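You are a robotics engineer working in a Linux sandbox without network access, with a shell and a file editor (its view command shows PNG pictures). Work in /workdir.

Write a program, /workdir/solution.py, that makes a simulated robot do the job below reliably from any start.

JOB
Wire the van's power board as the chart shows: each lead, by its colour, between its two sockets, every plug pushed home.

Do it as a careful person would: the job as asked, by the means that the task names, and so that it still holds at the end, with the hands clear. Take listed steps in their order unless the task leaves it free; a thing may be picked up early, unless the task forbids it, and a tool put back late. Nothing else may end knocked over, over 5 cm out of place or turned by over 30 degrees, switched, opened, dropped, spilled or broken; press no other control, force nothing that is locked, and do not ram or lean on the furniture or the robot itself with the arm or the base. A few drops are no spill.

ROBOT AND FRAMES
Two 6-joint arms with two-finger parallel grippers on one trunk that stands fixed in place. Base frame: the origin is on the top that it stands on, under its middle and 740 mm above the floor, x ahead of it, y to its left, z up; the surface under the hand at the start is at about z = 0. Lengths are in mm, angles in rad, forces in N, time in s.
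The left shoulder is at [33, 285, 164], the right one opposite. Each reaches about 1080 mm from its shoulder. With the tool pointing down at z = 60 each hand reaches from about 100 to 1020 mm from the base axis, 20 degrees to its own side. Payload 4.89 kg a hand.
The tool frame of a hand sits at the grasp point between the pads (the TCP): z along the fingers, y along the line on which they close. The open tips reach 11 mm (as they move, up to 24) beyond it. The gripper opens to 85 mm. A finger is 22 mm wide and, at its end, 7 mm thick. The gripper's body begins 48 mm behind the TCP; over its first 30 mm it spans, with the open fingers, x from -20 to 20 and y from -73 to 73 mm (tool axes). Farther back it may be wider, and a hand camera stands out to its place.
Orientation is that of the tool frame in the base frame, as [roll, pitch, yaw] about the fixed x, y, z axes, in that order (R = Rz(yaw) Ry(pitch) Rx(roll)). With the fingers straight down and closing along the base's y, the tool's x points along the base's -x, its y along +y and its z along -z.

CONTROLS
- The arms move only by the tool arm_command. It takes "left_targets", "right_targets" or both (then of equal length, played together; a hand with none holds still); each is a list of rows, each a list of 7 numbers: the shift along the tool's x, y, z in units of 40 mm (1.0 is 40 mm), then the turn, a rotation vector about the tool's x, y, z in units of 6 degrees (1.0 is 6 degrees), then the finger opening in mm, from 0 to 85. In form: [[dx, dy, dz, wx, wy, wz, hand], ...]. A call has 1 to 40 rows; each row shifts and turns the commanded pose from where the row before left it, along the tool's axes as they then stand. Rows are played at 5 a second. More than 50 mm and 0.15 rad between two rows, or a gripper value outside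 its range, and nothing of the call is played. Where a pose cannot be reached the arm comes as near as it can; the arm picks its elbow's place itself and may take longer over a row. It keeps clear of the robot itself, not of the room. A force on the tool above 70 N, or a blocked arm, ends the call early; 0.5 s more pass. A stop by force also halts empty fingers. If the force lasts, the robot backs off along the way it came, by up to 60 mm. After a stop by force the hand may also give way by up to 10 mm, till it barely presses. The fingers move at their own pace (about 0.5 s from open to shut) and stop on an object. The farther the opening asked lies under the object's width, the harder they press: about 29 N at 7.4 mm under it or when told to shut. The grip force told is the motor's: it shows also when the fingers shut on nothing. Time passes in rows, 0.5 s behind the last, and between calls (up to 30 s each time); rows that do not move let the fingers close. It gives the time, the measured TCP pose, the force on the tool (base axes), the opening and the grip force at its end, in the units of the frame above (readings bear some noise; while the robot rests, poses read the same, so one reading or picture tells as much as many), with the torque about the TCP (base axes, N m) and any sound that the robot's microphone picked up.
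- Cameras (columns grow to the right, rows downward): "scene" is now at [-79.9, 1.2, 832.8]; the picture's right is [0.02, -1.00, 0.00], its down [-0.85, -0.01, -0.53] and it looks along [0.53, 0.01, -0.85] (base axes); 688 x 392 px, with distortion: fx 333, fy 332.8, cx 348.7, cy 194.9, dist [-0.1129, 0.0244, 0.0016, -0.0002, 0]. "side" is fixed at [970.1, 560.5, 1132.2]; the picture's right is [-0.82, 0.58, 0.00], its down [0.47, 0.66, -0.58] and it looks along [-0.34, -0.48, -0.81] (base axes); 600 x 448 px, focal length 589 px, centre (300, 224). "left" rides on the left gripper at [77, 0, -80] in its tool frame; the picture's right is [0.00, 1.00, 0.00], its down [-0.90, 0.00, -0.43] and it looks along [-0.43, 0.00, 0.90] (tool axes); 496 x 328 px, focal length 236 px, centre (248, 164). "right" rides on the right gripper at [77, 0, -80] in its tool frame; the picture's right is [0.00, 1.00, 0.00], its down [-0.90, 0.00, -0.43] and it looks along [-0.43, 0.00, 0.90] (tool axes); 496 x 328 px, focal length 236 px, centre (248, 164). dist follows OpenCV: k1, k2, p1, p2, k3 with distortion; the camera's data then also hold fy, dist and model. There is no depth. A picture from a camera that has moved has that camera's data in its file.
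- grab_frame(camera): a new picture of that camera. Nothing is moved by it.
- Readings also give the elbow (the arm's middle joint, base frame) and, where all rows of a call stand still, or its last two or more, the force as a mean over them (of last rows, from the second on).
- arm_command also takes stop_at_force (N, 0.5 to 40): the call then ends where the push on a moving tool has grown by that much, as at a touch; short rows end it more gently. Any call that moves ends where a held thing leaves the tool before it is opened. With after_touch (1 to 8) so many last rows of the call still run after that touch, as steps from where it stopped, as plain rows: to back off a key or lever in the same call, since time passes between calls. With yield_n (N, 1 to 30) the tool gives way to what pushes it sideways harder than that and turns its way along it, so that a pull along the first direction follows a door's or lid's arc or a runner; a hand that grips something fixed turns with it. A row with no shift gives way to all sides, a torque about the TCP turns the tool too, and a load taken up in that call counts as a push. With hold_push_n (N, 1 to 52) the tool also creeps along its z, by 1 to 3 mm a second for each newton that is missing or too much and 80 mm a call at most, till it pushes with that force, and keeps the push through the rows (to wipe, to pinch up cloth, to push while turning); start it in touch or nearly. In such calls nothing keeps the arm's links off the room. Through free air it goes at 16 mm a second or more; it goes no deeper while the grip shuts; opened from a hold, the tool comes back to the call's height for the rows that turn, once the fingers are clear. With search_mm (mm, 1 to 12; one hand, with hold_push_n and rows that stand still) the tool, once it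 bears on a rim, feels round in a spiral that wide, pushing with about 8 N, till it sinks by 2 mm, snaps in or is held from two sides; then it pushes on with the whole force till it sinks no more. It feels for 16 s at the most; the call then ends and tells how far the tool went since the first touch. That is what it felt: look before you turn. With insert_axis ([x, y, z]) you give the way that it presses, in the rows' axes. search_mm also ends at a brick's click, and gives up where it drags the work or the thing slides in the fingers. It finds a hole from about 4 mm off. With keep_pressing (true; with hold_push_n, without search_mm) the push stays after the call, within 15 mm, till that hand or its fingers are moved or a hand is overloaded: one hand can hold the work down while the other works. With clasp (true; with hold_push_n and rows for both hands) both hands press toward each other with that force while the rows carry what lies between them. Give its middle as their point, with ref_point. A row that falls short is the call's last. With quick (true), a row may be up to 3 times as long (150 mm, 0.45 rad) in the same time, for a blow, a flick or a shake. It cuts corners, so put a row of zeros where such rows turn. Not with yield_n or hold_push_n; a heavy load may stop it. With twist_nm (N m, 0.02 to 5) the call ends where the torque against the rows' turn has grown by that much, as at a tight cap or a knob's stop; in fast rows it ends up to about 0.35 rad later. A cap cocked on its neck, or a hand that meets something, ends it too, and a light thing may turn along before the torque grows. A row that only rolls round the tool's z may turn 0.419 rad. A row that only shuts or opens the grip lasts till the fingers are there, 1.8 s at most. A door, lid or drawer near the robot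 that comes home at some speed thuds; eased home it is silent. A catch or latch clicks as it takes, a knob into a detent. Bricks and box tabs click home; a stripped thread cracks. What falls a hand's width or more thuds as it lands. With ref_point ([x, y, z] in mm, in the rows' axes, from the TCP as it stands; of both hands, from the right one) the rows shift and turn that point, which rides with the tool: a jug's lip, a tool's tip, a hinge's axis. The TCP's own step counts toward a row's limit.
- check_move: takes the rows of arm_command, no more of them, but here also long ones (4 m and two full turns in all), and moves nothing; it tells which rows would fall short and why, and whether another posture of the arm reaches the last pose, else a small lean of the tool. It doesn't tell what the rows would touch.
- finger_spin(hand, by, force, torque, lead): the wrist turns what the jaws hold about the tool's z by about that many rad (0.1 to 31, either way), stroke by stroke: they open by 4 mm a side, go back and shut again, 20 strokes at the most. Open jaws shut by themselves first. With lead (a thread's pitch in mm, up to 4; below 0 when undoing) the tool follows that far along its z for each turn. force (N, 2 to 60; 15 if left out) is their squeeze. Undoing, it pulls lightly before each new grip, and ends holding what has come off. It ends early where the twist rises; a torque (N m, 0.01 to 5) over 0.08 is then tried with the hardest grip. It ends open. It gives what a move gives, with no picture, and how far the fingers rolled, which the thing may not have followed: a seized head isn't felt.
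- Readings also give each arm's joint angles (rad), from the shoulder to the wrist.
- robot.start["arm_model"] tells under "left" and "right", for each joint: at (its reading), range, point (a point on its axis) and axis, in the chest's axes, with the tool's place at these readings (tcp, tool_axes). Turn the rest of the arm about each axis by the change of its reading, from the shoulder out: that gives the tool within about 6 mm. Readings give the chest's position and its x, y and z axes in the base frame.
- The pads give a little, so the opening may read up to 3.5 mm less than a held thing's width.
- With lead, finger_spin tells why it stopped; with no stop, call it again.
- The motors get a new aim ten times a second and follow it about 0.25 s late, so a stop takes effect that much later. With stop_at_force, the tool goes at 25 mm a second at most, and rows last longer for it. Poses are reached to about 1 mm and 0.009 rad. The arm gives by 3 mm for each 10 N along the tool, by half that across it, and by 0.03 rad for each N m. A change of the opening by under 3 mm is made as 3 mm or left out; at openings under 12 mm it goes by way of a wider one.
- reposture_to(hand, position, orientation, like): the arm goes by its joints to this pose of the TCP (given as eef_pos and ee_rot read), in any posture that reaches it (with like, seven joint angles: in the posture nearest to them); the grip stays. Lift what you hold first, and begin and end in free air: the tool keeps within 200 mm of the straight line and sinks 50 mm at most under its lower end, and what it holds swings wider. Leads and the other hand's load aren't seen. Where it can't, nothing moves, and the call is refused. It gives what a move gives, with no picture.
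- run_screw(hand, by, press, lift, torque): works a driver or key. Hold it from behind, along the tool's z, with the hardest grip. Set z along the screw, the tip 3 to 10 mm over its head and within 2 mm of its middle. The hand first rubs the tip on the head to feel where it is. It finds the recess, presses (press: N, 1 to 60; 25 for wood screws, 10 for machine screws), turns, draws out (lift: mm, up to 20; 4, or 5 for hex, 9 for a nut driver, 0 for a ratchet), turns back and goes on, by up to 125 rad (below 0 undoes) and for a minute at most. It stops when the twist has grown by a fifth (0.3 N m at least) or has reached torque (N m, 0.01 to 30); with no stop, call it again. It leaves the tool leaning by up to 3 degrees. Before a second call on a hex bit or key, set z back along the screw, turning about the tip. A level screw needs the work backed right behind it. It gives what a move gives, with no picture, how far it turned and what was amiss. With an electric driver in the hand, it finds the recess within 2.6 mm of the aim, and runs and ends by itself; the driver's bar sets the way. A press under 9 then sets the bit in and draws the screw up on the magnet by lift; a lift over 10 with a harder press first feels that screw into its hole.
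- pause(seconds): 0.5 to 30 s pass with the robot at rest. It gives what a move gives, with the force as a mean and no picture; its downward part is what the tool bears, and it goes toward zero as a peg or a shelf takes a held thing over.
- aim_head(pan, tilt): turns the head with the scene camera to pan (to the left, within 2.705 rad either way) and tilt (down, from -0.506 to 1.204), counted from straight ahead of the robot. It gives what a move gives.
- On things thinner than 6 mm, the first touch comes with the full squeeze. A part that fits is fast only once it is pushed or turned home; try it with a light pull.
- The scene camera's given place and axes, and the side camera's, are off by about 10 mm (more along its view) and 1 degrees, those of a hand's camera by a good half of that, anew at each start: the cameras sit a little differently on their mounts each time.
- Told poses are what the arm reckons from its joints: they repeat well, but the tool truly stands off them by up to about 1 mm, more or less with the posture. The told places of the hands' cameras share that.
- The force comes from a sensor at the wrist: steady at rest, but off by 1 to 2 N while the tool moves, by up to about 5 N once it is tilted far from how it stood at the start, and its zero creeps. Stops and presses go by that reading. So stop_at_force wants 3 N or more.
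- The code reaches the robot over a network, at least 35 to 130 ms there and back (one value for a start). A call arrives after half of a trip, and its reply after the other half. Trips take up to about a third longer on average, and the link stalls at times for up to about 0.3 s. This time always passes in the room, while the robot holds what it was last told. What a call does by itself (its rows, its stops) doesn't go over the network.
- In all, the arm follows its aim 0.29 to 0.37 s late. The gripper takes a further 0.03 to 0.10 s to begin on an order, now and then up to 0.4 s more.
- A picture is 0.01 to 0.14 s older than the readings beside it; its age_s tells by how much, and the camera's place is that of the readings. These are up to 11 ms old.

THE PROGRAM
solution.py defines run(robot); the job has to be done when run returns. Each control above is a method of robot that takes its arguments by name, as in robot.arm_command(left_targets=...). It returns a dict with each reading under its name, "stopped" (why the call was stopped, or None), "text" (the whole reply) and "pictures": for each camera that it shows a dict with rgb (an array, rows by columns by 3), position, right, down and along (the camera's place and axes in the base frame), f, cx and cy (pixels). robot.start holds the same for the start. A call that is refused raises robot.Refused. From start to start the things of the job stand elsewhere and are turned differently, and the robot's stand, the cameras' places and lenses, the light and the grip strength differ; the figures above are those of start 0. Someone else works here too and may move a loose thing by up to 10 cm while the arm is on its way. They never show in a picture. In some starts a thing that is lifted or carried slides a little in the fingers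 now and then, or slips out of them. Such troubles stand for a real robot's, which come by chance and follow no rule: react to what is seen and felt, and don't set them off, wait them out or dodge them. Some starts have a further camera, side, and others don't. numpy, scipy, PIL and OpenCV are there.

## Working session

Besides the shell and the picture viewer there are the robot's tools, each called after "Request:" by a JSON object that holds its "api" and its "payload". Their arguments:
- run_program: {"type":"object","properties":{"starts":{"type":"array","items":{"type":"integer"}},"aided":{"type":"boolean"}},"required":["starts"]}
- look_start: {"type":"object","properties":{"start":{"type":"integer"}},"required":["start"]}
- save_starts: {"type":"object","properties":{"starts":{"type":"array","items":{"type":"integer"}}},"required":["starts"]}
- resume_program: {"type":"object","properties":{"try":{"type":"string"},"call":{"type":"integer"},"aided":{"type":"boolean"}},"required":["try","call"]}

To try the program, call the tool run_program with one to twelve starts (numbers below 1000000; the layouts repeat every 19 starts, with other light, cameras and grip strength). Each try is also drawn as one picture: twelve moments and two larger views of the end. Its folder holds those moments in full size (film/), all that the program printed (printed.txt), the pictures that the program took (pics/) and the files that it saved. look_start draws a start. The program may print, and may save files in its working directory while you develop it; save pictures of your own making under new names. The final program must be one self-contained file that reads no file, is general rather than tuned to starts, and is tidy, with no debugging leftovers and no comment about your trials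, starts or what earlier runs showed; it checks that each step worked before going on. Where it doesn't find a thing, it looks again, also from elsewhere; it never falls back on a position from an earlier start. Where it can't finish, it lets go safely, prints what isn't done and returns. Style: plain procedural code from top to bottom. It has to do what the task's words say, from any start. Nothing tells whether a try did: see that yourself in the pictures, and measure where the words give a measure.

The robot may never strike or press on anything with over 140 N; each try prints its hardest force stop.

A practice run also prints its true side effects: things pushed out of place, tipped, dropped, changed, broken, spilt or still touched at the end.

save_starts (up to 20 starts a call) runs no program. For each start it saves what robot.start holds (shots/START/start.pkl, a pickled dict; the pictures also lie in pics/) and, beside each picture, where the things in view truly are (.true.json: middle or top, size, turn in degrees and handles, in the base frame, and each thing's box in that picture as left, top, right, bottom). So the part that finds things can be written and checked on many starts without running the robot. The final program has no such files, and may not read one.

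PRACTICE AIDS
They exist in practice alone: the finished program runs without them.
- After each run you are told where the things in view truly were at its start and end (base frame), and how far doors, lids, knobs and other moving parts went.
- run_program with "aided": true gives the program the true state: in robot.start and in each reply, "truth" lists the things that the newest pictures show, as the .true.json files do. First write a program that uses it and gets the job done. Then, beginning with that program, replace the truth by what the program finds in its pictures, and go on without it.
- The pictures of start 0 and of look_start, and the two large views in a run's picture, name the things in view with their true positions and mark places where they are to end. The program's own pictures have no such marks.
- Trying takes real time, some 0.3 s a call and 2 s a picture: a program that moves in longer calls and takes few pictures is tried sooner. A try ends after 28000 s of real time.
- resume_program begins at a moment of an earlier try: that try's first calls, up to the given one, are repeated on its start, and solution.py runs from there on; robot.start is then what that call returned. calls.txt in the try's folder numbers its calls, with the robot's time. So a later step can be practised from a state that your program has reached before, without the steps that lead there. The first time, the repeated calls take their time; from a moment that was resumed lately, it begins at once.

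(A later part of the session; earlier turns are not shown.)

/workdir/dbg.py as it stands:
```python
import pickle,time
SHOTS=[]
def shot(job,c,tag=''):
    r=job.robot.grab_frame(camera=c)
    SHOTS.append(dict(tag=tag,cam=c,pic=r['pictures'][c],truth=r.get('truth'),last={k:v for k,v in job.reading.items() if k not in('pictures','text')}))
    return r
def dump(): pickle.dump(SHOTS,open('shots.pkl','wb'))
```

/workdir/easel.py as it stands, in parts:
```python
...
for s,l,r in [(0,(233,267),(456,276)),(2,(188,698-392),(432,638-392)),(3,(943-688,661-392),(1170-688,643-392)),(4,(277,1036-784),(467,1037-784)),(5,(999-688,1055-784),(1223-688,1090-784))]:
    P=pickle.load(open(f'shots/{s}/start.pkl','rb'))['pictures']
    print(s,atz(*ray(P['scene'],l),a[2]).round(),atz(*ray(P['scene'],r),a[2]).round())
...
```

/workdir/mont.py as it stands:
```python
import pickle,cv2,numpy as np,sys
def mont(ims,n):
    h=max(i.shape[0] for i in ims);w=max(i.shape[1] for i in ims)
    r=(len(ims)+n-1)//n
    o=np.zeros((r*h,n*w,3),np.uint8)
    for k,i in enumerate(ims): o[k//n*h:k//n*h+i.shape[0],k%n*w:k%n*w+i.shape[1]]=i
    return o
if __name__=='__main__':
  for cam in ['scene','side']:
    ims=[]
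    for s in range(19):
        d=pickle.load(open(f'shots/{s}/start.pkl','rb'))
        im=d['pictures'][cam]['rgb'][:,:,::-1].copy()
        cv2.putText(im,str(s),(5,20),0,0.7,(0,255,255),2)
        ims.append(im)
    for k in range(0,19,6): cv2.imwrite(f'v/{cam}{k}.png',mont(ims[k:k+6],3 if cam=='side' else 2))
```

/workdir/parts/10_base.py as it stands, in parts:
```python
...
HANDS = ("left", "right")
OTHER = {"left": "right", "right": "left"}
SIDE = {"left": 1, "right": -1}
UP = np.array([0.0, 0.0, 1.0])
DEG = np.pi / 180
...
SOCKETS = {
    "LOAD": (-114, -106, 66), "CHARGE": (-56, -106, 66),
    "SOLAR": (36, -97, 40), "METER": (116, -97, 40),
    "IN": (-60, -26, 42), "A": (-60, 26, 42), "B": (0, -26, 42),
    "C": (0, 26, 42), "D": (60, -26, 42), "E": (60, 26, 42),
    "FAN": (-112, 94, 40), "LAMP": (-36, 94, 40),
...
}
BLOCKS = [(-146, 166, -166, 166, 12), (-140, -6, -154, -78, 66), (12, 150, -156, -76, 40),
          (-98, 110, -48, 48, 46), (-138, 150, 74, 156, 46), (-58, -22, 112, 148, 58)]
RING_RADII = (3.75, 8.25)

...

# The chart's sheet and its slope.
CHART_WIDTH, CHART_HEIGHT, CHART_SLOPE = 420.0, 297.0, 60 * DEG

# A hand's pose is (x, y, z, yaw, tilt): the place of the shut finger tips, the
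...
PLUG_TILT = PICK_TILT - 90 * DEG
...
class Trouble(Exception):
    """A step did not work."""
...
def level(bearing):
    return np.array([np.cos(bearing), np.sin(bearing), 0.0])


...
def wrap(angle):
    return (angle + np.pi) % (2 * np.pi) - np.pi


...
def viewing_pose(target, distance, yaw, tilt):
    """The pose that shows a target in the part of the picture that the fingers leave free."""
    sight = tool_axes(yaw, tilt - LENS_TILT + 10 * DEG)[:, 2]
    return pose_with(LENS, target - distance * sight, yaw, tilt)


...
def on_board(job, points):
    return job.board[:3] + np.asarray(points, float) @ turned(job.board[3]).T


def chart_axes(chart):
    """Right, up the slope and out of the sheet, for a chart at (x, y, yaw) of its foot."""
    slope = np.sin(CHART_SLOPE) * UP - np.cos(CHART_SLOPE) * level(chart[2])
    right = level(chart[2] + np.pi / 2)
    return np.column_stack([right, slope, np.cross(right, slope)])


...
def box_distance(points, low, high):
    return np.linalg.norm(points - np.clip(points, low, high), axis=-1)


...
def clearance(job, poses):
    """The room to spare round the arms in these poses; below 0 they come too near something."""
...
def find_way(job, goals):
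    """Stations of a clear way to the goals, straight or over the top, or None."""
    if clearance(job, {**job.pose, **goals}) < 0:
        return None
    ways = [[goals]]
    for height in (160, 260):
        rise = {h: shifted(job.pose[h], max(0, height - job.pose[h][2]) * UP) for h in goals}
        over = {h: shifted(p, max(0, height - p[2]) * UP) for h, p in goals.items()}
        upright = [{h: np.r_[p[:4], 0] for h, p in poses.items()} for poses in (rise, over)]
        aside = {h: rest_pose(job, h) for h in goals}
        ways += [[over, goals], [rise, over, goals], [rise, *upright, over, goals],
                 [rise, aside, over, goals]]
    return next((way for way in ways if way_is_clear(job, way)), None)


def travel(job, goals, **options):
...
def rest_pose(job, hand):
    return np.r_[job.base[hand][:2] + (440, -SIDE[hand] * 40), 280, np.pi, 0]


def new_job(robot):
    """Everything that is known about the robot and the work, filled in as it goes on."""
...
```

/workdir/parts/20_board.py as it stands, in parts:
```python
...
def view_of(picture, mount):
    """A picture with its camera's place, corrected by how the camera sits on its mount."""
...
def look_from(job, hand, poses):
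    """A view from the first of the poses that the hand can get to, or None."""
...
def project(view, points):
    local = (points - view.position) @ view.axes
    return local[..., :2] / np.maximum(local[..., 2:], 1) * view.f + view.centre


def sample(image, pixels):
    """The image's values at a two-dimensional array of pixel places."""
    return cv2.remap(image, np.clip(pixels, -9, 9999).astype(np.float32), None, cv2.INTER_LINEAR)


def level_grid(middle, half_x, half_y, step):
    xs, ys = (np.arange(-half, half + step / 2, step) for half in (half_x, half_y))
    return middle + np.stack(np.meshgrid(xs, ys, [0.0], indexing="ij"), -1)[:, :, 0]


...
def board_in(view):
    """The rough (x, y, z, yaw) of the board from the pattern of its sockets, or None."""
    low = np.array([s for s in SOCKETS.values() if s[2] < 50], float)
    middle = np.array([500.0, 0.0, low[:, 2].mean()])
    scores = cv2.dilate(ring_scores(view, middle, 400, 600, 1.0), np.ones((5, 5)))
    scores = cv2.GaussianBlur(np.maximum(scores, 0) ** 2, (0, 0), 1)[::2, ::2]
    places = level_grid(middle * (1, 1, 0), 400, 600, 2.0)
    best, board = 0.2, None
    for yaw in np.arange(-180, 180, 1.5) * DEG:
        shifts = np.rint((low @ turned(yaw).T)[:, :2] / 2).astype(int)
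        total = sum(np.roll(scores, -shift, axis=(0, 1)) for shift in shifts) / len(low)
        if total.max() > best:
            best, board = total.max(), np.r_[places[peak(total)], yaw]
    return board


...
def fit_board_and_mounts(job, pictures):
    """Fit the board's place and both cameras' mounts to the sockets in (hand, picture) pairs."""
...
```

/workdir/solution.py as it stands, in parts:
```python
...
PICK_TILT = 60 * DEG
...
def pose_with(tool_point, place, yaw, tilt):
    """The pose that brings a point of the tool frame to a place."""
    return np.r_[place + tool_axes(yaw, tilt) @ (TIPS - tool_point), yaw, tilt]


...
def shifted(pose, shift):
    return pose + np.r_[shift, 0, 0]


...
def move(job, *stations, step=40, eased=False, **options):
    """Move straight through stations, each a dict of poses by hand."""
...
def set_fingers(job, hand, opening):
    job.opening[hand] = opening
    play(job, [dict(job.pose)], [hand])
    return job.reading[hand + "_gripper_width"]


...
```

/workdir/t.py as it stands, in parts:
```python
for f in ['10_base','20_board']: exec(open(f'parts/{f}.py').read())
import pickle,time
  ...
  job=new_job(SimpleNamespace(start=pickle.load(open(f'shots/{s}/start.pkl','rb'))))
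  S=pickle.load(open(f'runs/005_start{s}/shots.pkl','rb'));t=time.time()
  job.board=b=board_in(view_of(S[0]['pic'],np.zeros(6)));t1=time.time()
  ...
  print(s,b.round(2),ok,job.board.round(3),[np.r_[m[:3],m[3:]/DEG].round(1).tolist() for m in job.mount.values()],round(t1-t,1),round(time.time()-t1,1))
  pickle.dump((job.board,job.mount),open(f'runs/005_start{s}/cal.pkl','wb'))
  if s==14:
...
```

View /workdir/v/a.png

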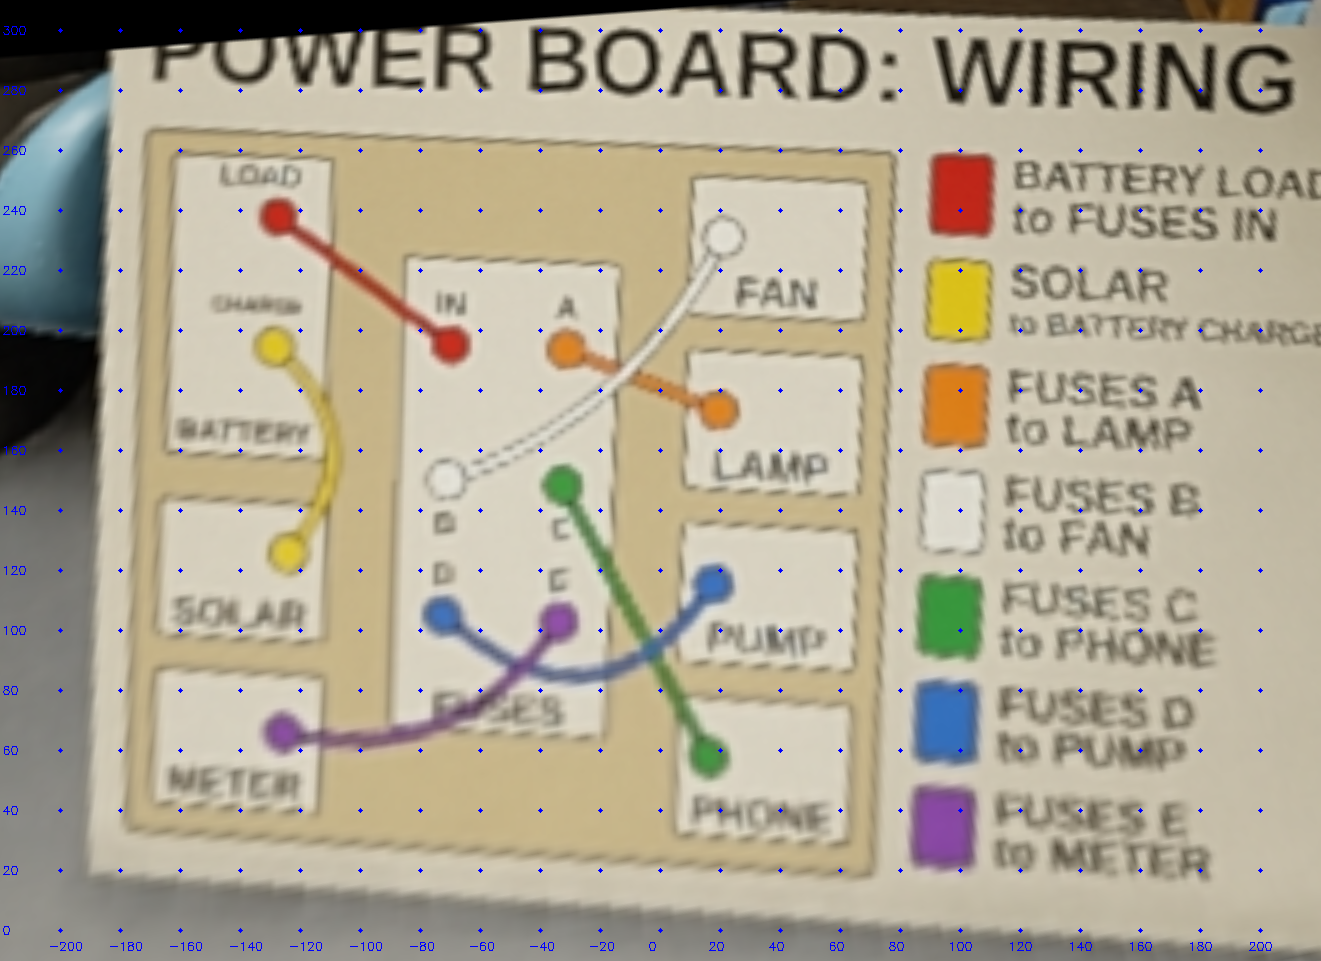

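```bash
cd /workdir; sed -i 's/np.arange(-180, 180, 1.5) \* DEG/np.arange(-60, 60, 1.5) * DEG/' parts/20_board.py; python3 t.py | cut -c1-200 | head -5; cat > t2.py <<'E'
for f in ['10_base','20_board']: exec(open(f'parts/{f}.py').read())
import pickle,time
from scipy.optimize import minimize
from mont import mont
ims=[]
for s in [14,4,16]:
  S=pickle.load(open(f'runs/005_start{s}/shots.pkl','rb'));b,m=pickle.load(open(f'runs/005_start{s}/cal.pkl','rb'))
  V=[view_of(x['pic'],m[x['cam']]) for x in S if x['tag']=='chart']
  def f(c,sg):
    global CHART_SLOPE
    CHART_SLOPE=c[2]*DEG;ch=np.array([c[0],-20,c[1]*DEG])
    g=np.r_[ch[:2],0]+level_grid(np.array([0,140,0]),160,120,1)@chart_axes(ch).T
    a,b=[cv2.GaussianBlur(sample(v.rgb[...,2].astype(np.float32),project(v,g)),(0,0),sg).ravel() for v in V]
    return -np.corrcoef(a,b)[0,1]
  c=np.array([280,0,60.])
  for sg in (12,4,1): r=minimize(f,c,args=(sg,),method='Nelder-Mead',options=dict(initial_simplex=c+np.vstack([np.zeros(3),np.diag([8,3,3])]),xatol=.05));c=r.x
  print(s,c,r.fun)
  ch=np.array([c[0],0,c[1]*DEG]);v=V[0]
  g=level_grid(np.array([0,150,0]),280,160,1/3)
  im=sample(v.rgb,project(v,np.r_[ch[:2],0]+g@chart_axes(ch).T)).transpose(1,0,2)[::-1,:,::-1].copy()
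  for a in range(-280,281,20):
      cv2.putText(im,str(a),((a+280)*3-12,950),0,.4,(255,0,0))
      for b in range(0,301,20): cv2.circle(im,((a+280)*3,(310-b)*3),2,(255,0,0),-1);cv2.putText(im,str(b),(2,(310-b)*3+4),0,.4,(255,0,0))
  ims.append(im)
cv2.imwrite('v/a.png',ims[0])
E
python3 t2.py
```

```text
1 [500. -48.   0.   0.] True [ 4.88559e+02 -4.98230e+01  4.16000e-01 -1.00000e-03] [[0.7, -10.0, -13.2, 0.1, -0.1, -0.5], [-7.7, 0.4, -10.2, 0.6, 0.2, -0.3]] 0.4 3.1
4 [484.  46.   0.   0.] True [489.13   50.575   0.55   -0.   ] [[5.1, 3.6, 6.7, -0.0, 0.0, 0.1], [-3.4, -9.5, 2.7, 0.5, 0.1, 0.7]] 0.3 3.1
5 [486.  52.   0.   0.] True [4.8891e+02 5.0444e+01 1.0770e+00 1.0000e-03] [[-1.4, 3.5, 4.3, 0.2, 0.1, -0.2], [-3.8, -1.4, 6.9, -0.2, 0.1, 0.2]] 0.4 3.1
6 [490.  52.   0.   0.] True [ 4.8893e+02  5.0271e+01 -1.0300e-01  1.0000e-03] [[-1.9, -2.4, 9.7, 0.1, 0.1, 0.2], [1.7, 1.5, -9.9, -0.1, -0.1, -0.0]] 0.4 3.2
7 [490. -42.   0.   0.] True [ 4.88749e+02 -4.93900e+01 -1.36000e-01 -1.00000e-03] [[-3.0, -3.6, -12.9, -0.6, -0.2, -0.5], [-3.9, 0.1, -11.5, 0.4, 0.5, -0.2]] 0.4 3.2
14 [264.19321795  -1.29953088  60.7773431 ] -0.6879331179418338
4 [305.15845992  -0.46627539  59.93672218] -0.9819170181897446
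16 [293.59646701   4.84314723  60.43501221] -0.9601665233018694
```

View /workdir/v/a.png

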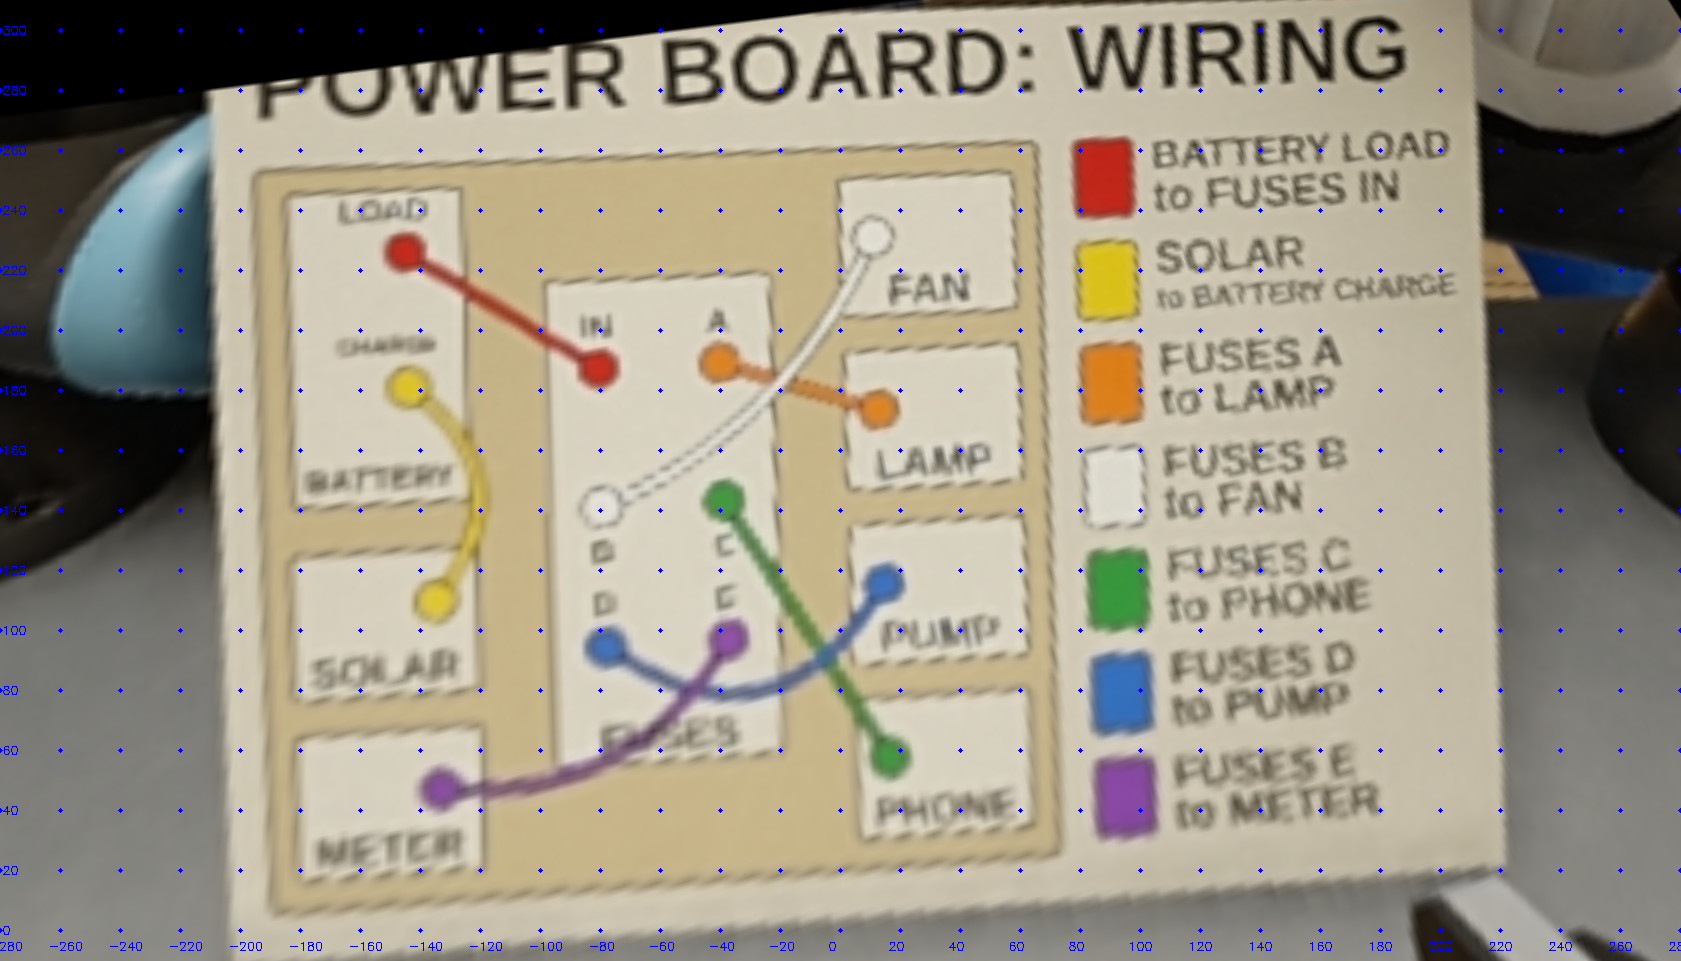

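```bash
cd /workdir; sed -i 's/for s in \[14,4,16\]/for s in [4]/; s/np.array(\[0,150,0\]),280/np.array([0,150,0]),280/; s/cv2.imwrite(.v\/a.png.,ims\[0\])/cv2.imwrite("v\/a.png",cv2.resize(ims[0],None,fx=2\/3,fy=2\/3,interpolation=cv2.INTER_AREA))/' t2.py; python3 t2.py
```

```text
4 [305.15845992  -0.46627539  59.93672218] -0.9819170181897446
```

View /workdir/v/a.png

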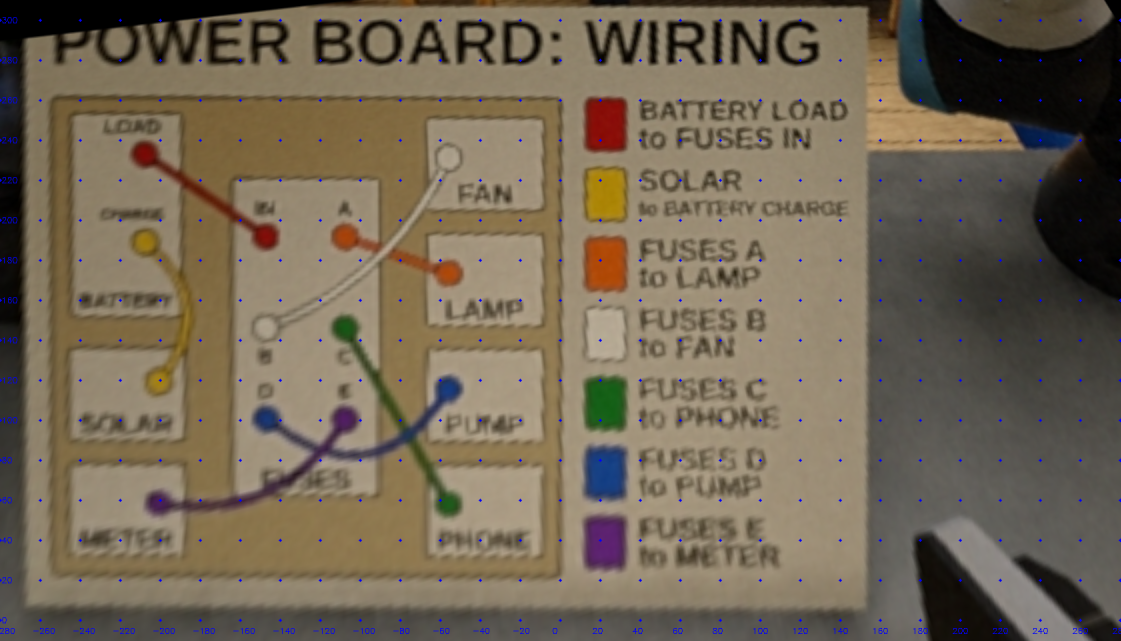

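```bash
cd /workdir; python3 - <<'E'
import re
s=open('parts/10_base.py').read()
a=s.index('BLOCKS = [');b=s.index('RING_RADII')
s=s[:a]+'''PLATE = (-152, 163, -166, 168, 12)
MODULES = [(-141, -8, -154, -80, 66), (13, 74, -154, -79, 40), (89, 150, -154, -79, 40),
           (-98, 110, -48, 48, 42), (-138, -77, 80, 156, 40), (-62, -1, 80, 156, 40),
           (14, 74, 80, 156, 40), (90, 150, 80, 156, 40)]
BLOCKS = [PLATE, *MODULES, (-58, -22, 112, 148, 58), (22, 50, 122, 144, 48)]
'''+s[b:]
s=s.replace('''# The chart's sheet and its slope.
CHART_WIDTH, CHART_HEIGHT, CHART_SLOPE = 420.0, 297.0, 60 * DEG
''','''# The chart's sheet, and the place and scale of the board's plan on it.
CHART_WIDTH, CHART_HEIGHT, CHART_SLOPE = 420.0, 306.0, 60 * DEG
PLAN_MIDDLE, PLAN_SCALE = np.array([-70.75, 146.0, 0.0]), 0.762

HUES = {"red": 2, "orange": 24, "yellow": 49, "green": 125, "blue": 216, "purple": 282}
COLOURS = (*HUES, "white")
''')
s=s.replace('''    if clearance(job, {**job.pose, **goals}) < 0:
        return None
''','''    if clearance(job, goals) < 0 or clearance(job, {**job.pose, **goals}) < min(0, clearance(job, job.pose)):
        return None
''')
open('parts/10_base.py','w').write(s)
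E
cat > parts/30_chart.py <<'E'
# ---------------------------------------------------------------- the chart

def on_chart(chart, board_points):
    """Where the chart's plan shows points of the board."""
    x, y = board_points[..., 0], board_points[..., 1]
    on_sheet = PLAN_MIDDLE + PLAN_SCALE * np.stack([y, -x, 0 * x], -1)
    return np.r_[chart[:2], 0] + on_sheet @ chart_axes(chart).T


def chart_in(view):
    """The (x, y, yaw) of the chart's foot from the pale boxes of its plan, or None."""
    plan = level_grid(np.array([5.0, 0.0, 0.0]), 168, 178, 11.0).reshape(-1, 3)
    inside = [box_distance(plan, (x0, y0, 0), (x1, y1, 0)) == 0
              for x0, x1, y0, y1, _ in [PLATE, *MODULES]]
    pale = (~inside[0] | np.any(inside[1:], axis=0)).astype(float)
    rgb = view.rgb.astype(np.float32)
    paleness = np.clip(rgb[..., 2] / (rgb[..., 0] + 30), 0.2, 0.9)
    chart = np.array([280.0, 0.0, 0.0])
    for spread, counts, blur in (((90, 250, 0.3), (16, 84, 13), 2.5),
                                 ((16, 10, 0.08), (17, 11, 17), 1.0)):
        image, best = cv2.GaussianBlur(paleness, (0, 0), blur), -1.0
        xs, ys, yaws = (np.linspace(c - s, c + s, n) for c, s, n in zip(chart, spread, counts))
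        for x, yaw in itertools.product(xs, yaws):
            points = on_chart(np.array([x, 0, yaw]), plan) + ys[:, None, None] * level(np.pi / 2)
            values = sample(image, project(view, points))
            match = values @ (pale - pale.mean()) / (values.std(axis=1) + 1e-3)
            if match.max() > best:
                best, chart = match.max(), np.array([x, ys[match.argmax()], yaw])
    return chart if best > 0.45 * pale.std() * pale.size else None


def wiring_in(view, chart):
    """The two sockets of each colour from the dots on the chart's plan, or None."""
    dots = np.array(list(SOCKETS.values()))[:, None] + level_grid(0, 3, 3, 3.0).reshape(-1, 3)
    boxes = np.vstack([level_grid(np.array([x0 + x1, y0 + y1, 0]) / 2, 24, 30, 6.0)
                       for x0, x1, y0, y1, _ in MODULES])
    paper = np.median(sample(view.rgb, project(view, on_chart(chart, boxes))), axis=(0, 1))
    inks = np.median(sample(view.rgb, project(view, on_chart(chart, dots))), axis=1) / paper
    hue, saturation, _ = cv2.cvtColor(inks[None].astype(np.float32), cv2.COLOR_RGB2HSV)[0].T
    wiring = {colour: [] for colour in COLOURS}
    for name, h, s in zip(SOCKETS, hue, saturation):
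        nearest = min(HUES, key=lambda colour: abs(wrap((HUES[colour] - h) * DEG)))
        wiring[nearest if s > 0.25 else "white"].append(name)
    return wiring if all(len(names) == 2 for names in wiring.values()) else None


def find_board(job):
    for hand, y in itertools.product(HANDS, (20, 150)):
        travel(job, {h: rest_pose(job, h) for h in HANDS})
        target = np.array([490, SIDE[hand] * y, 40])
        view = look_from(job, hand, [viewing_pose(target, 380, np.pi, 15 * DEG)])
        job.board = board_in(view) if view else None
        if job.board is not None:
            return [(hand, view.picture)]
    raise Trouble("the board was not found")


def read_chart(job):
    for distance, hand in itertools.product((400, 360), HANDS):
        travel(job, {OTHER[hand]: rest_pose(job, OTHER[hand])})
        target = np.array([210, job.chart[1], 130])
        view = look_from(job, hand, [viewing_pose(target, distance, np.pi + SIDE[hand] * turn * DEG,
                                                  55 * DEG) for turn in (15, 25, 35)])
        chart = chart_in(view) if view else None
        if chart is not None:
            job.chart, job.wiring = chart, wiring_in(view, chart)
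            if job.wiring:
                job.chart_doubt = 0.0
                return
    raise Trouble("the chart could not be read")


def survey(job):
    """Find the board, calibrate both hand cameras on it and read the chart."""
    pictures = find_board(job)
    for distance in (270, 230, 300):
        for hand in HANDS:
            travel(job, {OTHER[hand]: rest_pose(job, OTHER[hand])})
            target = on_board(job, (0, 0, 40))
            for turn, tilts in ((90, (45, 35, 25)), (0, (5, -5)), (-90, (-15, -5))):
                view = look_from(job, hand, [
                    viewing_pose(target, distance, np.pi + SIDE[hand] * turn * DEG, tilt * DEG)
                    for tilt in tilts])
                pictures += [(hand, view.picture)] if view else []
        if fit_board_and_mounts(job, pictures):
            return read_chart(job)
    raise Trouble("the sockets could not be measured")


E
cat > t.py <<'E'
for f in ['10_base','20_board','30_chart']: exec(open(f'parts/{f}.py').read().replace('return chart if','print(round(best/pale.std()/pale.size,2),end=" ");return chart if'))
import pickle,time
for s in [1,4,5,6,7,8,13,14,16]:
  S=pickle.load(open(f'runs/005_start{s}/shots.pkl','rb'));b,m=pickle.load(open(f'runs/005_start{s}/cal.pkl','rb'))
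  for v in [view_of(x['pic'],m[x['cam']]) for x in S if x['tag']=='chart']:
    t=time.time();c=chart_in(v);print(s,c.round(2),list((wiring_in(v,c) or {}).values()).__repr__().replace("'",""),round(time.time()-t,1))
  job=new_job(SimpleNamespace(start=pickle.load(open(f'shots/{s}/start.pkl','rb'))));job.board=b;job.chart=c;job.chart_doubt=0
  if s in (4,13,6):
   for h in HANDS:
    print(h,[(n,''.join('x' if clearance(job,{h:np.r_[on_board(job,P)+16*UP,np.pi-SIDE[h]*a*DEG,PLUG_TILT]})>0 else '.' for a in range(-90,181,30))) for n,P in SOCKETS.items()])
    print(' hang',[(y,[round(clearance(job,{h:np.r_[x,b[1]-SIDE[h]*y,z,np.pi-SIDE[h]*70*DEG,PLUG_TILT]})) for x,z in ((450,170),(550,170),(450,440),(550,440))]) for y in (100,200,260)])
E
python3 t.py
```

```text
0.66 1 [ 2.920e+02 -1.306e+01  8.000e-02] [[LOAD, IN], [A, LAMP], [CHARGE, SOLAR], [C, PHONE], [D, PUMP], [METER, E], [B, FAN]] 1.3
0.63 1 [ 2.920e+02 -1.506e+01  8.000e-02] [[LOAD, IN], [A, LAMP], [CHARGE, SOLAR], [C, PHONE], [D, PUMP], [METER, E], [B, FAN]] 1.2
0.74 4 [306.  -55.2   0. ] [[LOAD, IN], [A, LAMP], [CHARGE, SOLAR], [C, PHONE], [D, PUMP], [METER, E], [B, FAN]] 1.2
0.72 4 [306.   -57.25  -0.  ] [[LOAD, IN], [A, LAMP], [CHARGE, SOLAR], [C, PHONE], [D, PUMP], [METER, E], [B, FAN]] 1.2
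left [('LOAD', 'xx....xxxx'), ('CHARGE', 'xxxxxxxxxx'), ('SOLAR', 'xxxxxxxxxx'), ('METER', 'xxxxxxxxxx'), ('IN', 'xxx..xxxxx'), ('A', 'xxx..xxxxx'), ('B', 'xxxxxxxxxx'), ('C', 'xxxxxxxxxx'), ('D', 'xxxxxxxxxx'), ('E', 'xxxxxxxxxx'), ('FAN', 'xx..xxxxxx'), ('LAMP', 'xxx.xxxxxx'), ('PUMP', 'xxxxxxxxxx'), ('PHONE', 'xxxxxxxxxx')]
 hang [(100, [113, 113, 119, 119]), (200, [117, 105, 119, 119]), (260, [119, 94, 119, 111])]
right [('LOAD', 'xx....xxxx'), ('CHARGE', 'xxx..xxxxx'), ('SOLAR', 'xxxxxxxxxx'), ('METER', 'xxxxxxx...'), ('IN', 'xxx..xxxxx'), ('A', 'xxx..xxxxx'), ('B', 'xxxxxxxxxx'), ('C', 'xxxxxxxxxx'), ('D', 'xxxxxxxx..'), ('E', 'xxxxxxxx..'), ('FAN', 'xx....xxxx'), ('LAMP', 'xxxxxxxxxx'), ('PUMP', 'xxxxxxxxx.'), ('PHONE', '.xxxxxx...')]
 hang [(100, [91, 59, 108, 74]), (200, [86, 54, 99, 62]), (260, [80, 46, 89, 42])]
0.68 5 [ 2.820e+02 -6.528e+01  1.000e-01] [[LOAD, IN], [A, LAMP], [CHARGE, SOLAR], [C, PHONE], [D, PUMP], [METER, E], [B, FAN]] 1.4
0.67 5 [ 2.82e+02 -6.93e+01  9.00e-02] [[LOAD, IN], [A, LAMP], [CHARGE, SOLAR], [C, PHONE], [D, PUMP], [METER, E], [B, FAN]] 1.3
0.7 6 [ 2.900e+02 -1.706e+01  1.300e-01] [[LOAD, IN], [A, LAMP], [CHARGE, SOLAR], [C, PHONE], [D, PUMP], [METER, E], [B, FAN]] 1.2
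0.55 6 [ 2.900e+02 -1.906e+01  1.300e-01] [[LOAD, IN], [A, LAMP], [CHARGE, SOLAR], [C, PHONE], [D, PUMP], [METER, E], [B, FAN]] 1.2
left [('LOAD', 'xxx..xxxxx'), ('CHARGE', 'xxxxxxxxxx'), ('SOLAR', 'xxxxxxxxxx'), ('METER', '.xxxxxxxxx'), ('IN', 'xxxxxxxxxx'), ('A', 'xxxxxxxxxx'), ('B', 'xxxxxxxxxx'), ('C', 'xxxxxxxxxx'), ('D', 'xxxxxxxxxx'), ('E', 'xxxxxxxxxx'), ('FAN', 'xx..xxxxxx'), ('LAMP', 'xxxxxxxxxx'), ('PUMP', 'xxxxxxxxxx'), ('PHONE', 'xxxxxxxxxx')]
 hang [(100, [103, 76, 119, 91]), (200, [101, 69, 119, 86]), (260, [93, 60, 114, 75])]
right [('LOAD', 'xx....xxxx'), ('CHARGE', 'xxx..xxxxx'), ('SOLAR', 'xxxxxxxxxx'), ('METER', 'xxxxxxxx..'), ('IN', 'xxx..xxxxx'), ('A', 'xxxxxxxxxx'), ('B', 'xxxxxxxxxx'), ('C', 'xxxxxxxxxx'), ('D', 'xxxxxxxxx.'), ('E', 'xxxxxxxxx.'), ('FAN', 'xxx..xxxxx'), ('LAMP', 'xxxxxxxxxx'), ('PUMP', 'xxxxxxxxx.'), ('PHONE', '.xxxxxx...')]
 hang [(100, [106, 72, 119, 89]), (200, [99, 64, 114, 73]), (260, [91, 53, 101, 49])]
0.66 7 [ 3.020e+02  1.908e+01 -6.000e-02] [[LOAD, IN], [A, LAMP], [CHARGE, SOLAR], [C, PHONE], [D, PUMP], [METER, E], [B, FAN]] 1.3
0.69 7 [ 3.000e+02  1.708e+01 -7.000e-02] [[LOAD, IN], [A, LAMP], [CHARGE, SOLAR], [C, PHONE], [D, PUMP], [METER, E], [B, FAN]] 1.3
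0.69 8 [2.76e+02 3.01e+00 1.00e-02] [[LOAD, IN], [A, LAMP], [CHARGE, SOLAR], [C, PHONE], [D, PUMP], [METER, E], [B, FAN]] 1.2
0.7 8 [276.     1.01   0.  ] [[LOAD, IN], [A, LAMP], [CHARGE, SOLAR], [C, PHONE], [D, PUMP], [METER, E], [B, FAN]] 1.2
0.74 13 [ 2.840e+02 -9.135e+01  9.000e-02] [[LOAD, IN], [A, LAMP], [CHARGE, SOLAR], [C, PHONE], [D, PUMP], [METER, E], [B, FAN]] 1.3
0.57 13 [ 2.840e+02 -9.135e+01  9.000e-02] [[LOAD, IN], [A, LAMP], [CHARGE, SOLAR], [C, PHONE], [D, PUMP], [METER, E], [B, FAN]] 1.3
left [('LOAD', '.xx.xxxxxx'), ('CHARGE', '.xxxxxxxxx'), ('SOLAR', '..xxxxxxxx'), ('METER', '..xxxxxxx.'), ('IN', 'xxxxxxxxxx'), ('A', 'xxxxxxxxxx'), ('B', 'xxxxxxxxxx'), ('C', 'xxxxxxxxxx'), ('D', '.xxxxxxxxx'), ('E', 'xxxxxxxxxx'), ('FAN', 'xxx..xxxxx'), ('LAMP', 'xxxxxxxxxx'), ('PUMP', 'xxxxxxxxxx'), ('PHONE', 'xxxxxxxxxx')]
 hang [(100, [113, 102, 119, 113]), (200, [99, 62, 105, -1000]), (260, [68, 25, -1000, -1000])]
right [('LOAD', 'xx...xxxx.'), ('CHARGE', 'xxx..x..x.'), ('SOLAR', 'xxxxx.....'), ('METER', 'xxxx......'), ('IN', 'xxx..xxxxx'), ('A', 'xxx..xxxxx'), ('B', 'xxxxxxx...'), ('C', 'xxxxxxxxxx'), ('D', 'xxxxxx....'), ('E', 'xxxxxxx...'), ('FAN', 'xx....xxxx'), ('LAMP', 'xxxxxxxxxx'), ('PUMP', 'xxxxxxxx..'), ('PHONE', 'xxxxxx....')]
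 hang [(100, [71, 43, 84, 58]), (200, [82, 52, 98, 68]), (260, [85, 53, 101, 70])]
0.7 14 [2.680e+02 1.908e+01 6.000e-02] [[LOAD, IN], [A, LAMP], [CHARGE, SOLAR], [C, PHONE], [D, PUMP], [METER, E], [B, FAN]] 1.3
0.71 14 [2.740e+02 1.506e+01 4.000e-02] [[LOAD, IN], [A, LAMP], [CHARGE, SOLAR], [C, PHONE], [D, PUMP], [METER, E], [B, FAN]] 1.3
0.73 16 [ 3.0600e+02 -1.3554e+02  9.0000e-02] [[LOAD, IN], [A, LAMP], [CHARGE, SOLAR], [C, PHONE], [D, PUMP], [METER, E], [B, FAN]] 1.3
0.32 Traceback (most recent call last):
  File "/workdir/t.py", line 6, in <module>
    t=time.time();c=chart_in(v);print(s,c.round(2),list((wiring_in(v,c) or {}).values()).__repr__().replace("'",""),round(time.time()-t,1))
                                        ^^^^^^^
AttributeError: 'NoneType' object has no attribute 'round'
```

```bash
cd /workdir
cat parts/{10,20,30}*.py dbg.py > solution.py; cat >> solution.py <<'E'
def run(robot):
    job=new_job(robot)
    try:
        survey(job)
        col={-50:'white',-100:'white',50:'orange',0:'yellow'}[int(round(job.board[1]/50)*50)]
        t=[t for t in robot.start['truth'] if t['name']==col+' plug'][0]
        h='left' if t['centre'][1]>0 else 'right';o=OTHER[h];sd=SIDE[h]
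        yaw=((t['yaw']+90)%180-90)*DEG+np.pi+sd*np.pi/2
        c=np.array(t['centre'])
        p=pose_with(np.array([-11,0,24]),c-5.5*level(yaw)-6.3*UP,yaw,PICK_TILT)
        job.opening[h]=28
        travel(job,{o:rest_pose(job,o)})
        travel(job,{h:shifted(p,40*UP)});shot(job,h,'pre')
        move(job,{h:p},step=15);set_fingers(job,h,0);shot(job,h,'shut')
        up=shifted(p,380*UP)
        print(move(job,{h:up},step=30,eased=True))
        spot=on_board(job,(0,sd*260,170))
        yh=np.pi-sd*90*DEG
        top=np.r_[spot+60*level(yh)+270*UP,yh,PLUG_TILT]
        travel(job,{h:top},step=30,eased=True)
        shot(job,h,'top')
        travel(job,{o:viewing_pose(spot,230,np.pi+sd*90*DEG,PLUG_TILT)})
        for i in range(7):
            r=shot(job,o,'far');print(r['time'] if 'time' in r else '',[(t['centre'],t.get('tilt')) for t in r['truth'] if t['name']==col+' plug'])
            robot.pause(seconds=0.5 if i!=3 else 4)
        shot(job,'side')
        c=np.array(min([t['centre'] for t in r['truth'] if t['name']==col+' plug'],key=lambda c:c[2]))
        for a in (50,90):
            travel(job,{o:viewing_pose(c,170,np.pi+sd*a*DEG,PLUG_TILT)});shot(job,o,'near')
    finally: dump()
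E
```

```text
(no output)
```

Request:
{"api": "run_program", "payload": {"starts": [8,5,14], "aided": true}}

```text
start 8: the program ran to its end; ended at 84 s after 50 calls; force stops 0; side effects: pw white lead a is still touched; picture: runs/006_start8/film.png
truly, at the start (base frame, mm): red lead middle [573.0, 254.0, 6.0]; red plug middle [564.0, 140.0, 7.0], turned 43.0 degrees; red plug middle [512.0, 167.0, 7.0], turned 159.0 degrees; yellow lead middle [333.0, 271.0, 3.0]; yellow plug middle [369.0, 169.0, 7.0], turned -172.0 degrees; yellow plug middle [326.0, 163.0, 7.0], turned 7.0 degrees; orange lead middle [568.0, -448.0, 3.0]; orange plug middle [615.0, -350.0, 7.0], turned 166.0 degrees; orange plug middle [572.0, -339.0, 7.0], turned -15.0 degrees; white lead middle [584.0, 235.0, 3.0]; white plug middle [652.0, 150.0, 7.0], turned 22.0 degrees; white plug middle [611.0, 130.0, 7.0], turned -153.0 degrees; green lead middle [388.0, -457.0, 7.0]; green plug middle [385.0, -348.0, 6.0], turned 10.0 degrees; green plug middle [356.0, -356.0, 6.0], turned 8.0 degrees; blue lead middle [450.0, -482.0, 4.0]
truly, at the end (base frame, mm): red lead middle [574.0, 254.0, 3.0]; red plug middle [565.0, 141.0, 7.0], turned -15.0 degrees; red plug middle [512.0, 167.0, 7.0], turned -21.0 degrees; yellow lead middle [333.0, 271.0, 3.0]; yellow plug middle [369.0, 169.0, 7.0], turned -172.0 degrees; yellow plug middle [326.0, 163.0, 7.0], turned 7.0 degrees; orange lead middle [568.0, -448.0, 3.0]; orange plug middle [615.0, -350.0, 7.0], turned 166.0 degrees; orange plug middle [572.0, -339.0, 7.0], turned -15.0 degrees; white lead middle [489.0, 177.0, 343.0]; white plug middle [489.0, 216.0, 440.0], turned -91.0 degrees; white plug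 middle [506.0, 175.0, 156.0], turned 116.0 degrees; green lead middle [388.0, -457.0, 7.0]; green plug middle [385.0, -348.0, 6.0], turned 10.0 degrees; green plug middle [356.0, -356.0, 6.0], turned 8.0 degrees; blue lead middle [450.0, -482.0, 4.0]
None
 [([489.0, 216.0, 440.0], 1), ([506.0, 175.0, 156.0], 3)]
 [([489.0, 216.0, 440.0], 1), ([506.0, 175.0, 156.0], 3)]
 [([489.0, 216.0, 440.0], 1), ([506.0, 175.0, 156.0], 3)]
 [([489.0, 216.0, 440.0], 1), ([506.0, 175.0, 156.0], 3)]
 [([489.0, 216.0, 440.0], 1), ([506.0, 175.0, 156.0], 3)]
 [([489.0, 216.0, 440.0], 1), ([506.0, 175.0, 156.0], 3)]
 [([489.0, 216.0, 440.0], 1), ([506.0, 175.0, 156.0], 3)]

start 5: the program crashed; ended at 43 s after 21 calls; force stops 0; side effects: none; picture: runs/006_start5/film.png
truly, at the start (base frame, mm): red lead middle [512.0, 433.0, 4.0]; red plug middle [535.0, 331.0, 7.0], turned -178.0 degrees; red plug middle [510.0, 324.0, 7.0], turned 8.0 degrees; yellow lead middle [342.0, 391.0, 3.0]; yellow plug middle [357.0, 283.0, 7.0], turned 176.0 degrees; yellow plug middle [313.0, 286.0, 7.0], turned -5.0 degrees; orange lead middle [585.0, -291.0, 7.0]; orange plug middle [630.0, -190.0, 6.0], turned 165.0 degrees; orange plug middle [588.0, -185.0, 7.0], turned 171.0 degrees; white lead middle [569.0, 423.0, 4.0]; white plug middle [645.0, 335.0, 7.0], turned -148.0 degrees; white plug middle [601.0, 327.0, 7.0], turned -145.0 degrees; green lead middle [427.0, -312.0, 3.0]; green plug middle [407.0, -205.0, 7.0], turned 21.0 degrees; green plug middle [366.0, -221.0, 7.0], turned -157.0 degrees; blue lead middle [522.0, -304.0, 4.0]
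truly, at the end (base frame, mm): red lead middle [512.0, 433.0, 4.0]; red plug middle [535.0, 331.0, 7.0], turned -178.0 degrees; red plug middle [510.0, 324.0, 7.0], turned 8.0 degrees; yellow lead middle [342.0, 391.0, 3.0]; yellow plug middle [357.0, 283.0, 7.0], turned 176.0 degrees; yellow plug middle [313.0, 286.0, 7.0], turned -5.0 degrees; orange lead middle [585.0, -291.0, 7.0]; orange plug middle [630.0, -190.0, 6.0], turned 165.0 degrees; orange plug middle [588.0, -185.0, 7.0], turned 171.0 degrees; white lead middle [569.0, 423.0, 4.0]; white plug middle [645.0, 335.0, 7.0], turned -148.0 degrees; white plug middle [601.0, 327.0, 7.0], turned -145.0 degrees; green lead middle [427.0, -312.0, 3.0]; green plug middle [407.0, -205.0, 7.0], turned 21.0 degrees; green plug middle [366.0, -221.0, 7.0], turned -157.0 degrees; blue lead middle [522.0, -304.0, 4.0]
Traceback (most recent call last):
  File "solution.py", line 536, in run
    travel(job,{h:shifted(p,40*UP)});shot(job,h,'pre')
    ~~~~~~^^^^^^^^^^^^^^^^^^^^^^^^^^
  File "solution.py", line 287, in travel
    raise Trouble("no clear way for the arms")
<run_path>.Trouble: no clear way for the arms

start 14: the program ran to its end; ended at 78 s after 49 calls; force stops 0; side effects: pw yellow lead a is still touched; picture: runs/006_start14/film.png
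truly, at the start (base frame, mm): red lead middle [531.0, 329.0, 3.0]; red plug middle [559.0, 224.0, 7.0], turned 3.0 degrees; red plug middle [515.0, 222.0, 7.0], turned -176.0 degrees; yellow lead middle [360.0, 325.0, 3.0]; yellow plug middle [344.0, 218.0, 7.0], turned 160.0 degrees; yellow plug middle [303.0, 233.0, 7.0], turned -21.0 degrees; orange lead middle [591.0, -334.0, 3.0]; orange plug middle [637.0, -235.0, 7.0], turned 167.0 degrees; orange plug middle [594.0, -225.0, 7.0], turned -14.0 degrees; white lead middle [623.0, 343.0, 3.0]; white plug middle [642.0, 236.0, 7.0], turned -2.0 degrees; white plug middle [598.0, 238.0, 7.0], turned -179.0 degrees; green lead middle [380.0, -331.0, 3.0]; green plug middle [354.0, -226.0, 7.0], turned 25.0 degrees; green plug middle [314.0, -244.0, 7.0], turned -153.0 degrees; blue lead middle [501.0, -375.0, 3.0]
truly, at the end (base frame, mm): red lead middle [531.0, 329.0, 3.0]; red plug middle [559.0, 224.0, 7.0], turned 3.0 degrees; red plug middle [515.0, 222.0, 7.0], turned -176.0 degrees; yellow lead middle [484.0, 277.0, 341.0]; yellow plug middle [489.0, 317.0, 439.0], turned -88.0 degrees; yellow plug middle [497.0, 271.0, 153.0], turned 107.0 degrees; orange lead middle [591.0, -334.0, 3.0]; orange plug middle [637.0, -235.0, 7.0], turned 167.0 degrees; orange plug middle [594.0, -225.0, 7.0], turned -14.0 degrees; white lead middle [623.0, 343.0, 3.0]; white plug middle [642.0, 236.0, 7.0], turned -2.0 degrees; white plug middle [598.0, 238.0, 7.0], turned -179.0 degrees; green lead middle [380.0, -331.0, 3.0]; green plug middle [354.0, -226.0, 7.0], turned 25.0 degrees; green plug middle [314.0, -244.0, 7.0], turned -153.0 degrees; blue lead middle [501.0, -375.0, 3.0]
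None
 [([489.0, 317.0, 439.0], 0), ([497.0, 271.0, 153.0], 2)]
 [([489.0, 317.0, 439.0], 0), ([497.0, 271.0, 153.0], 2)]
 [([489.0, 317.0, 439.0], 0), ([497.0, 271.0, 153.0], 2)]
 [([489.0, 317.0, 439.0], 0), ([497.0, 271.0, 153.0], 2)]
 [([489.0, 317.0, 439.0], 0), ([497.0, 271.0, 153.0], 2)]
 [([489.0, 317.0, 439.0], 0), ([497.0, 271.0, 153.0], 2)]
 [([489.0, 317.0, 439.0], 0), ([497.0, 271.0, 153.0], 2)]
```

```bash
cd /workdir; python3 -c "
import pickle,cv2
from mont import mont
ims=[]
for s in (8,14):
    S=pickle.load(open(f'runs/006_start{s}/shots.pkl','rb'))
    ims+=[cv2.resize(S[i]['pic']['rgb'][:,:,::-1],(496,328)) for i in (2,3,11,12)]
cv2.imwrite('v/a.png',mont(ims,4))"
```

```text
(no output)
```

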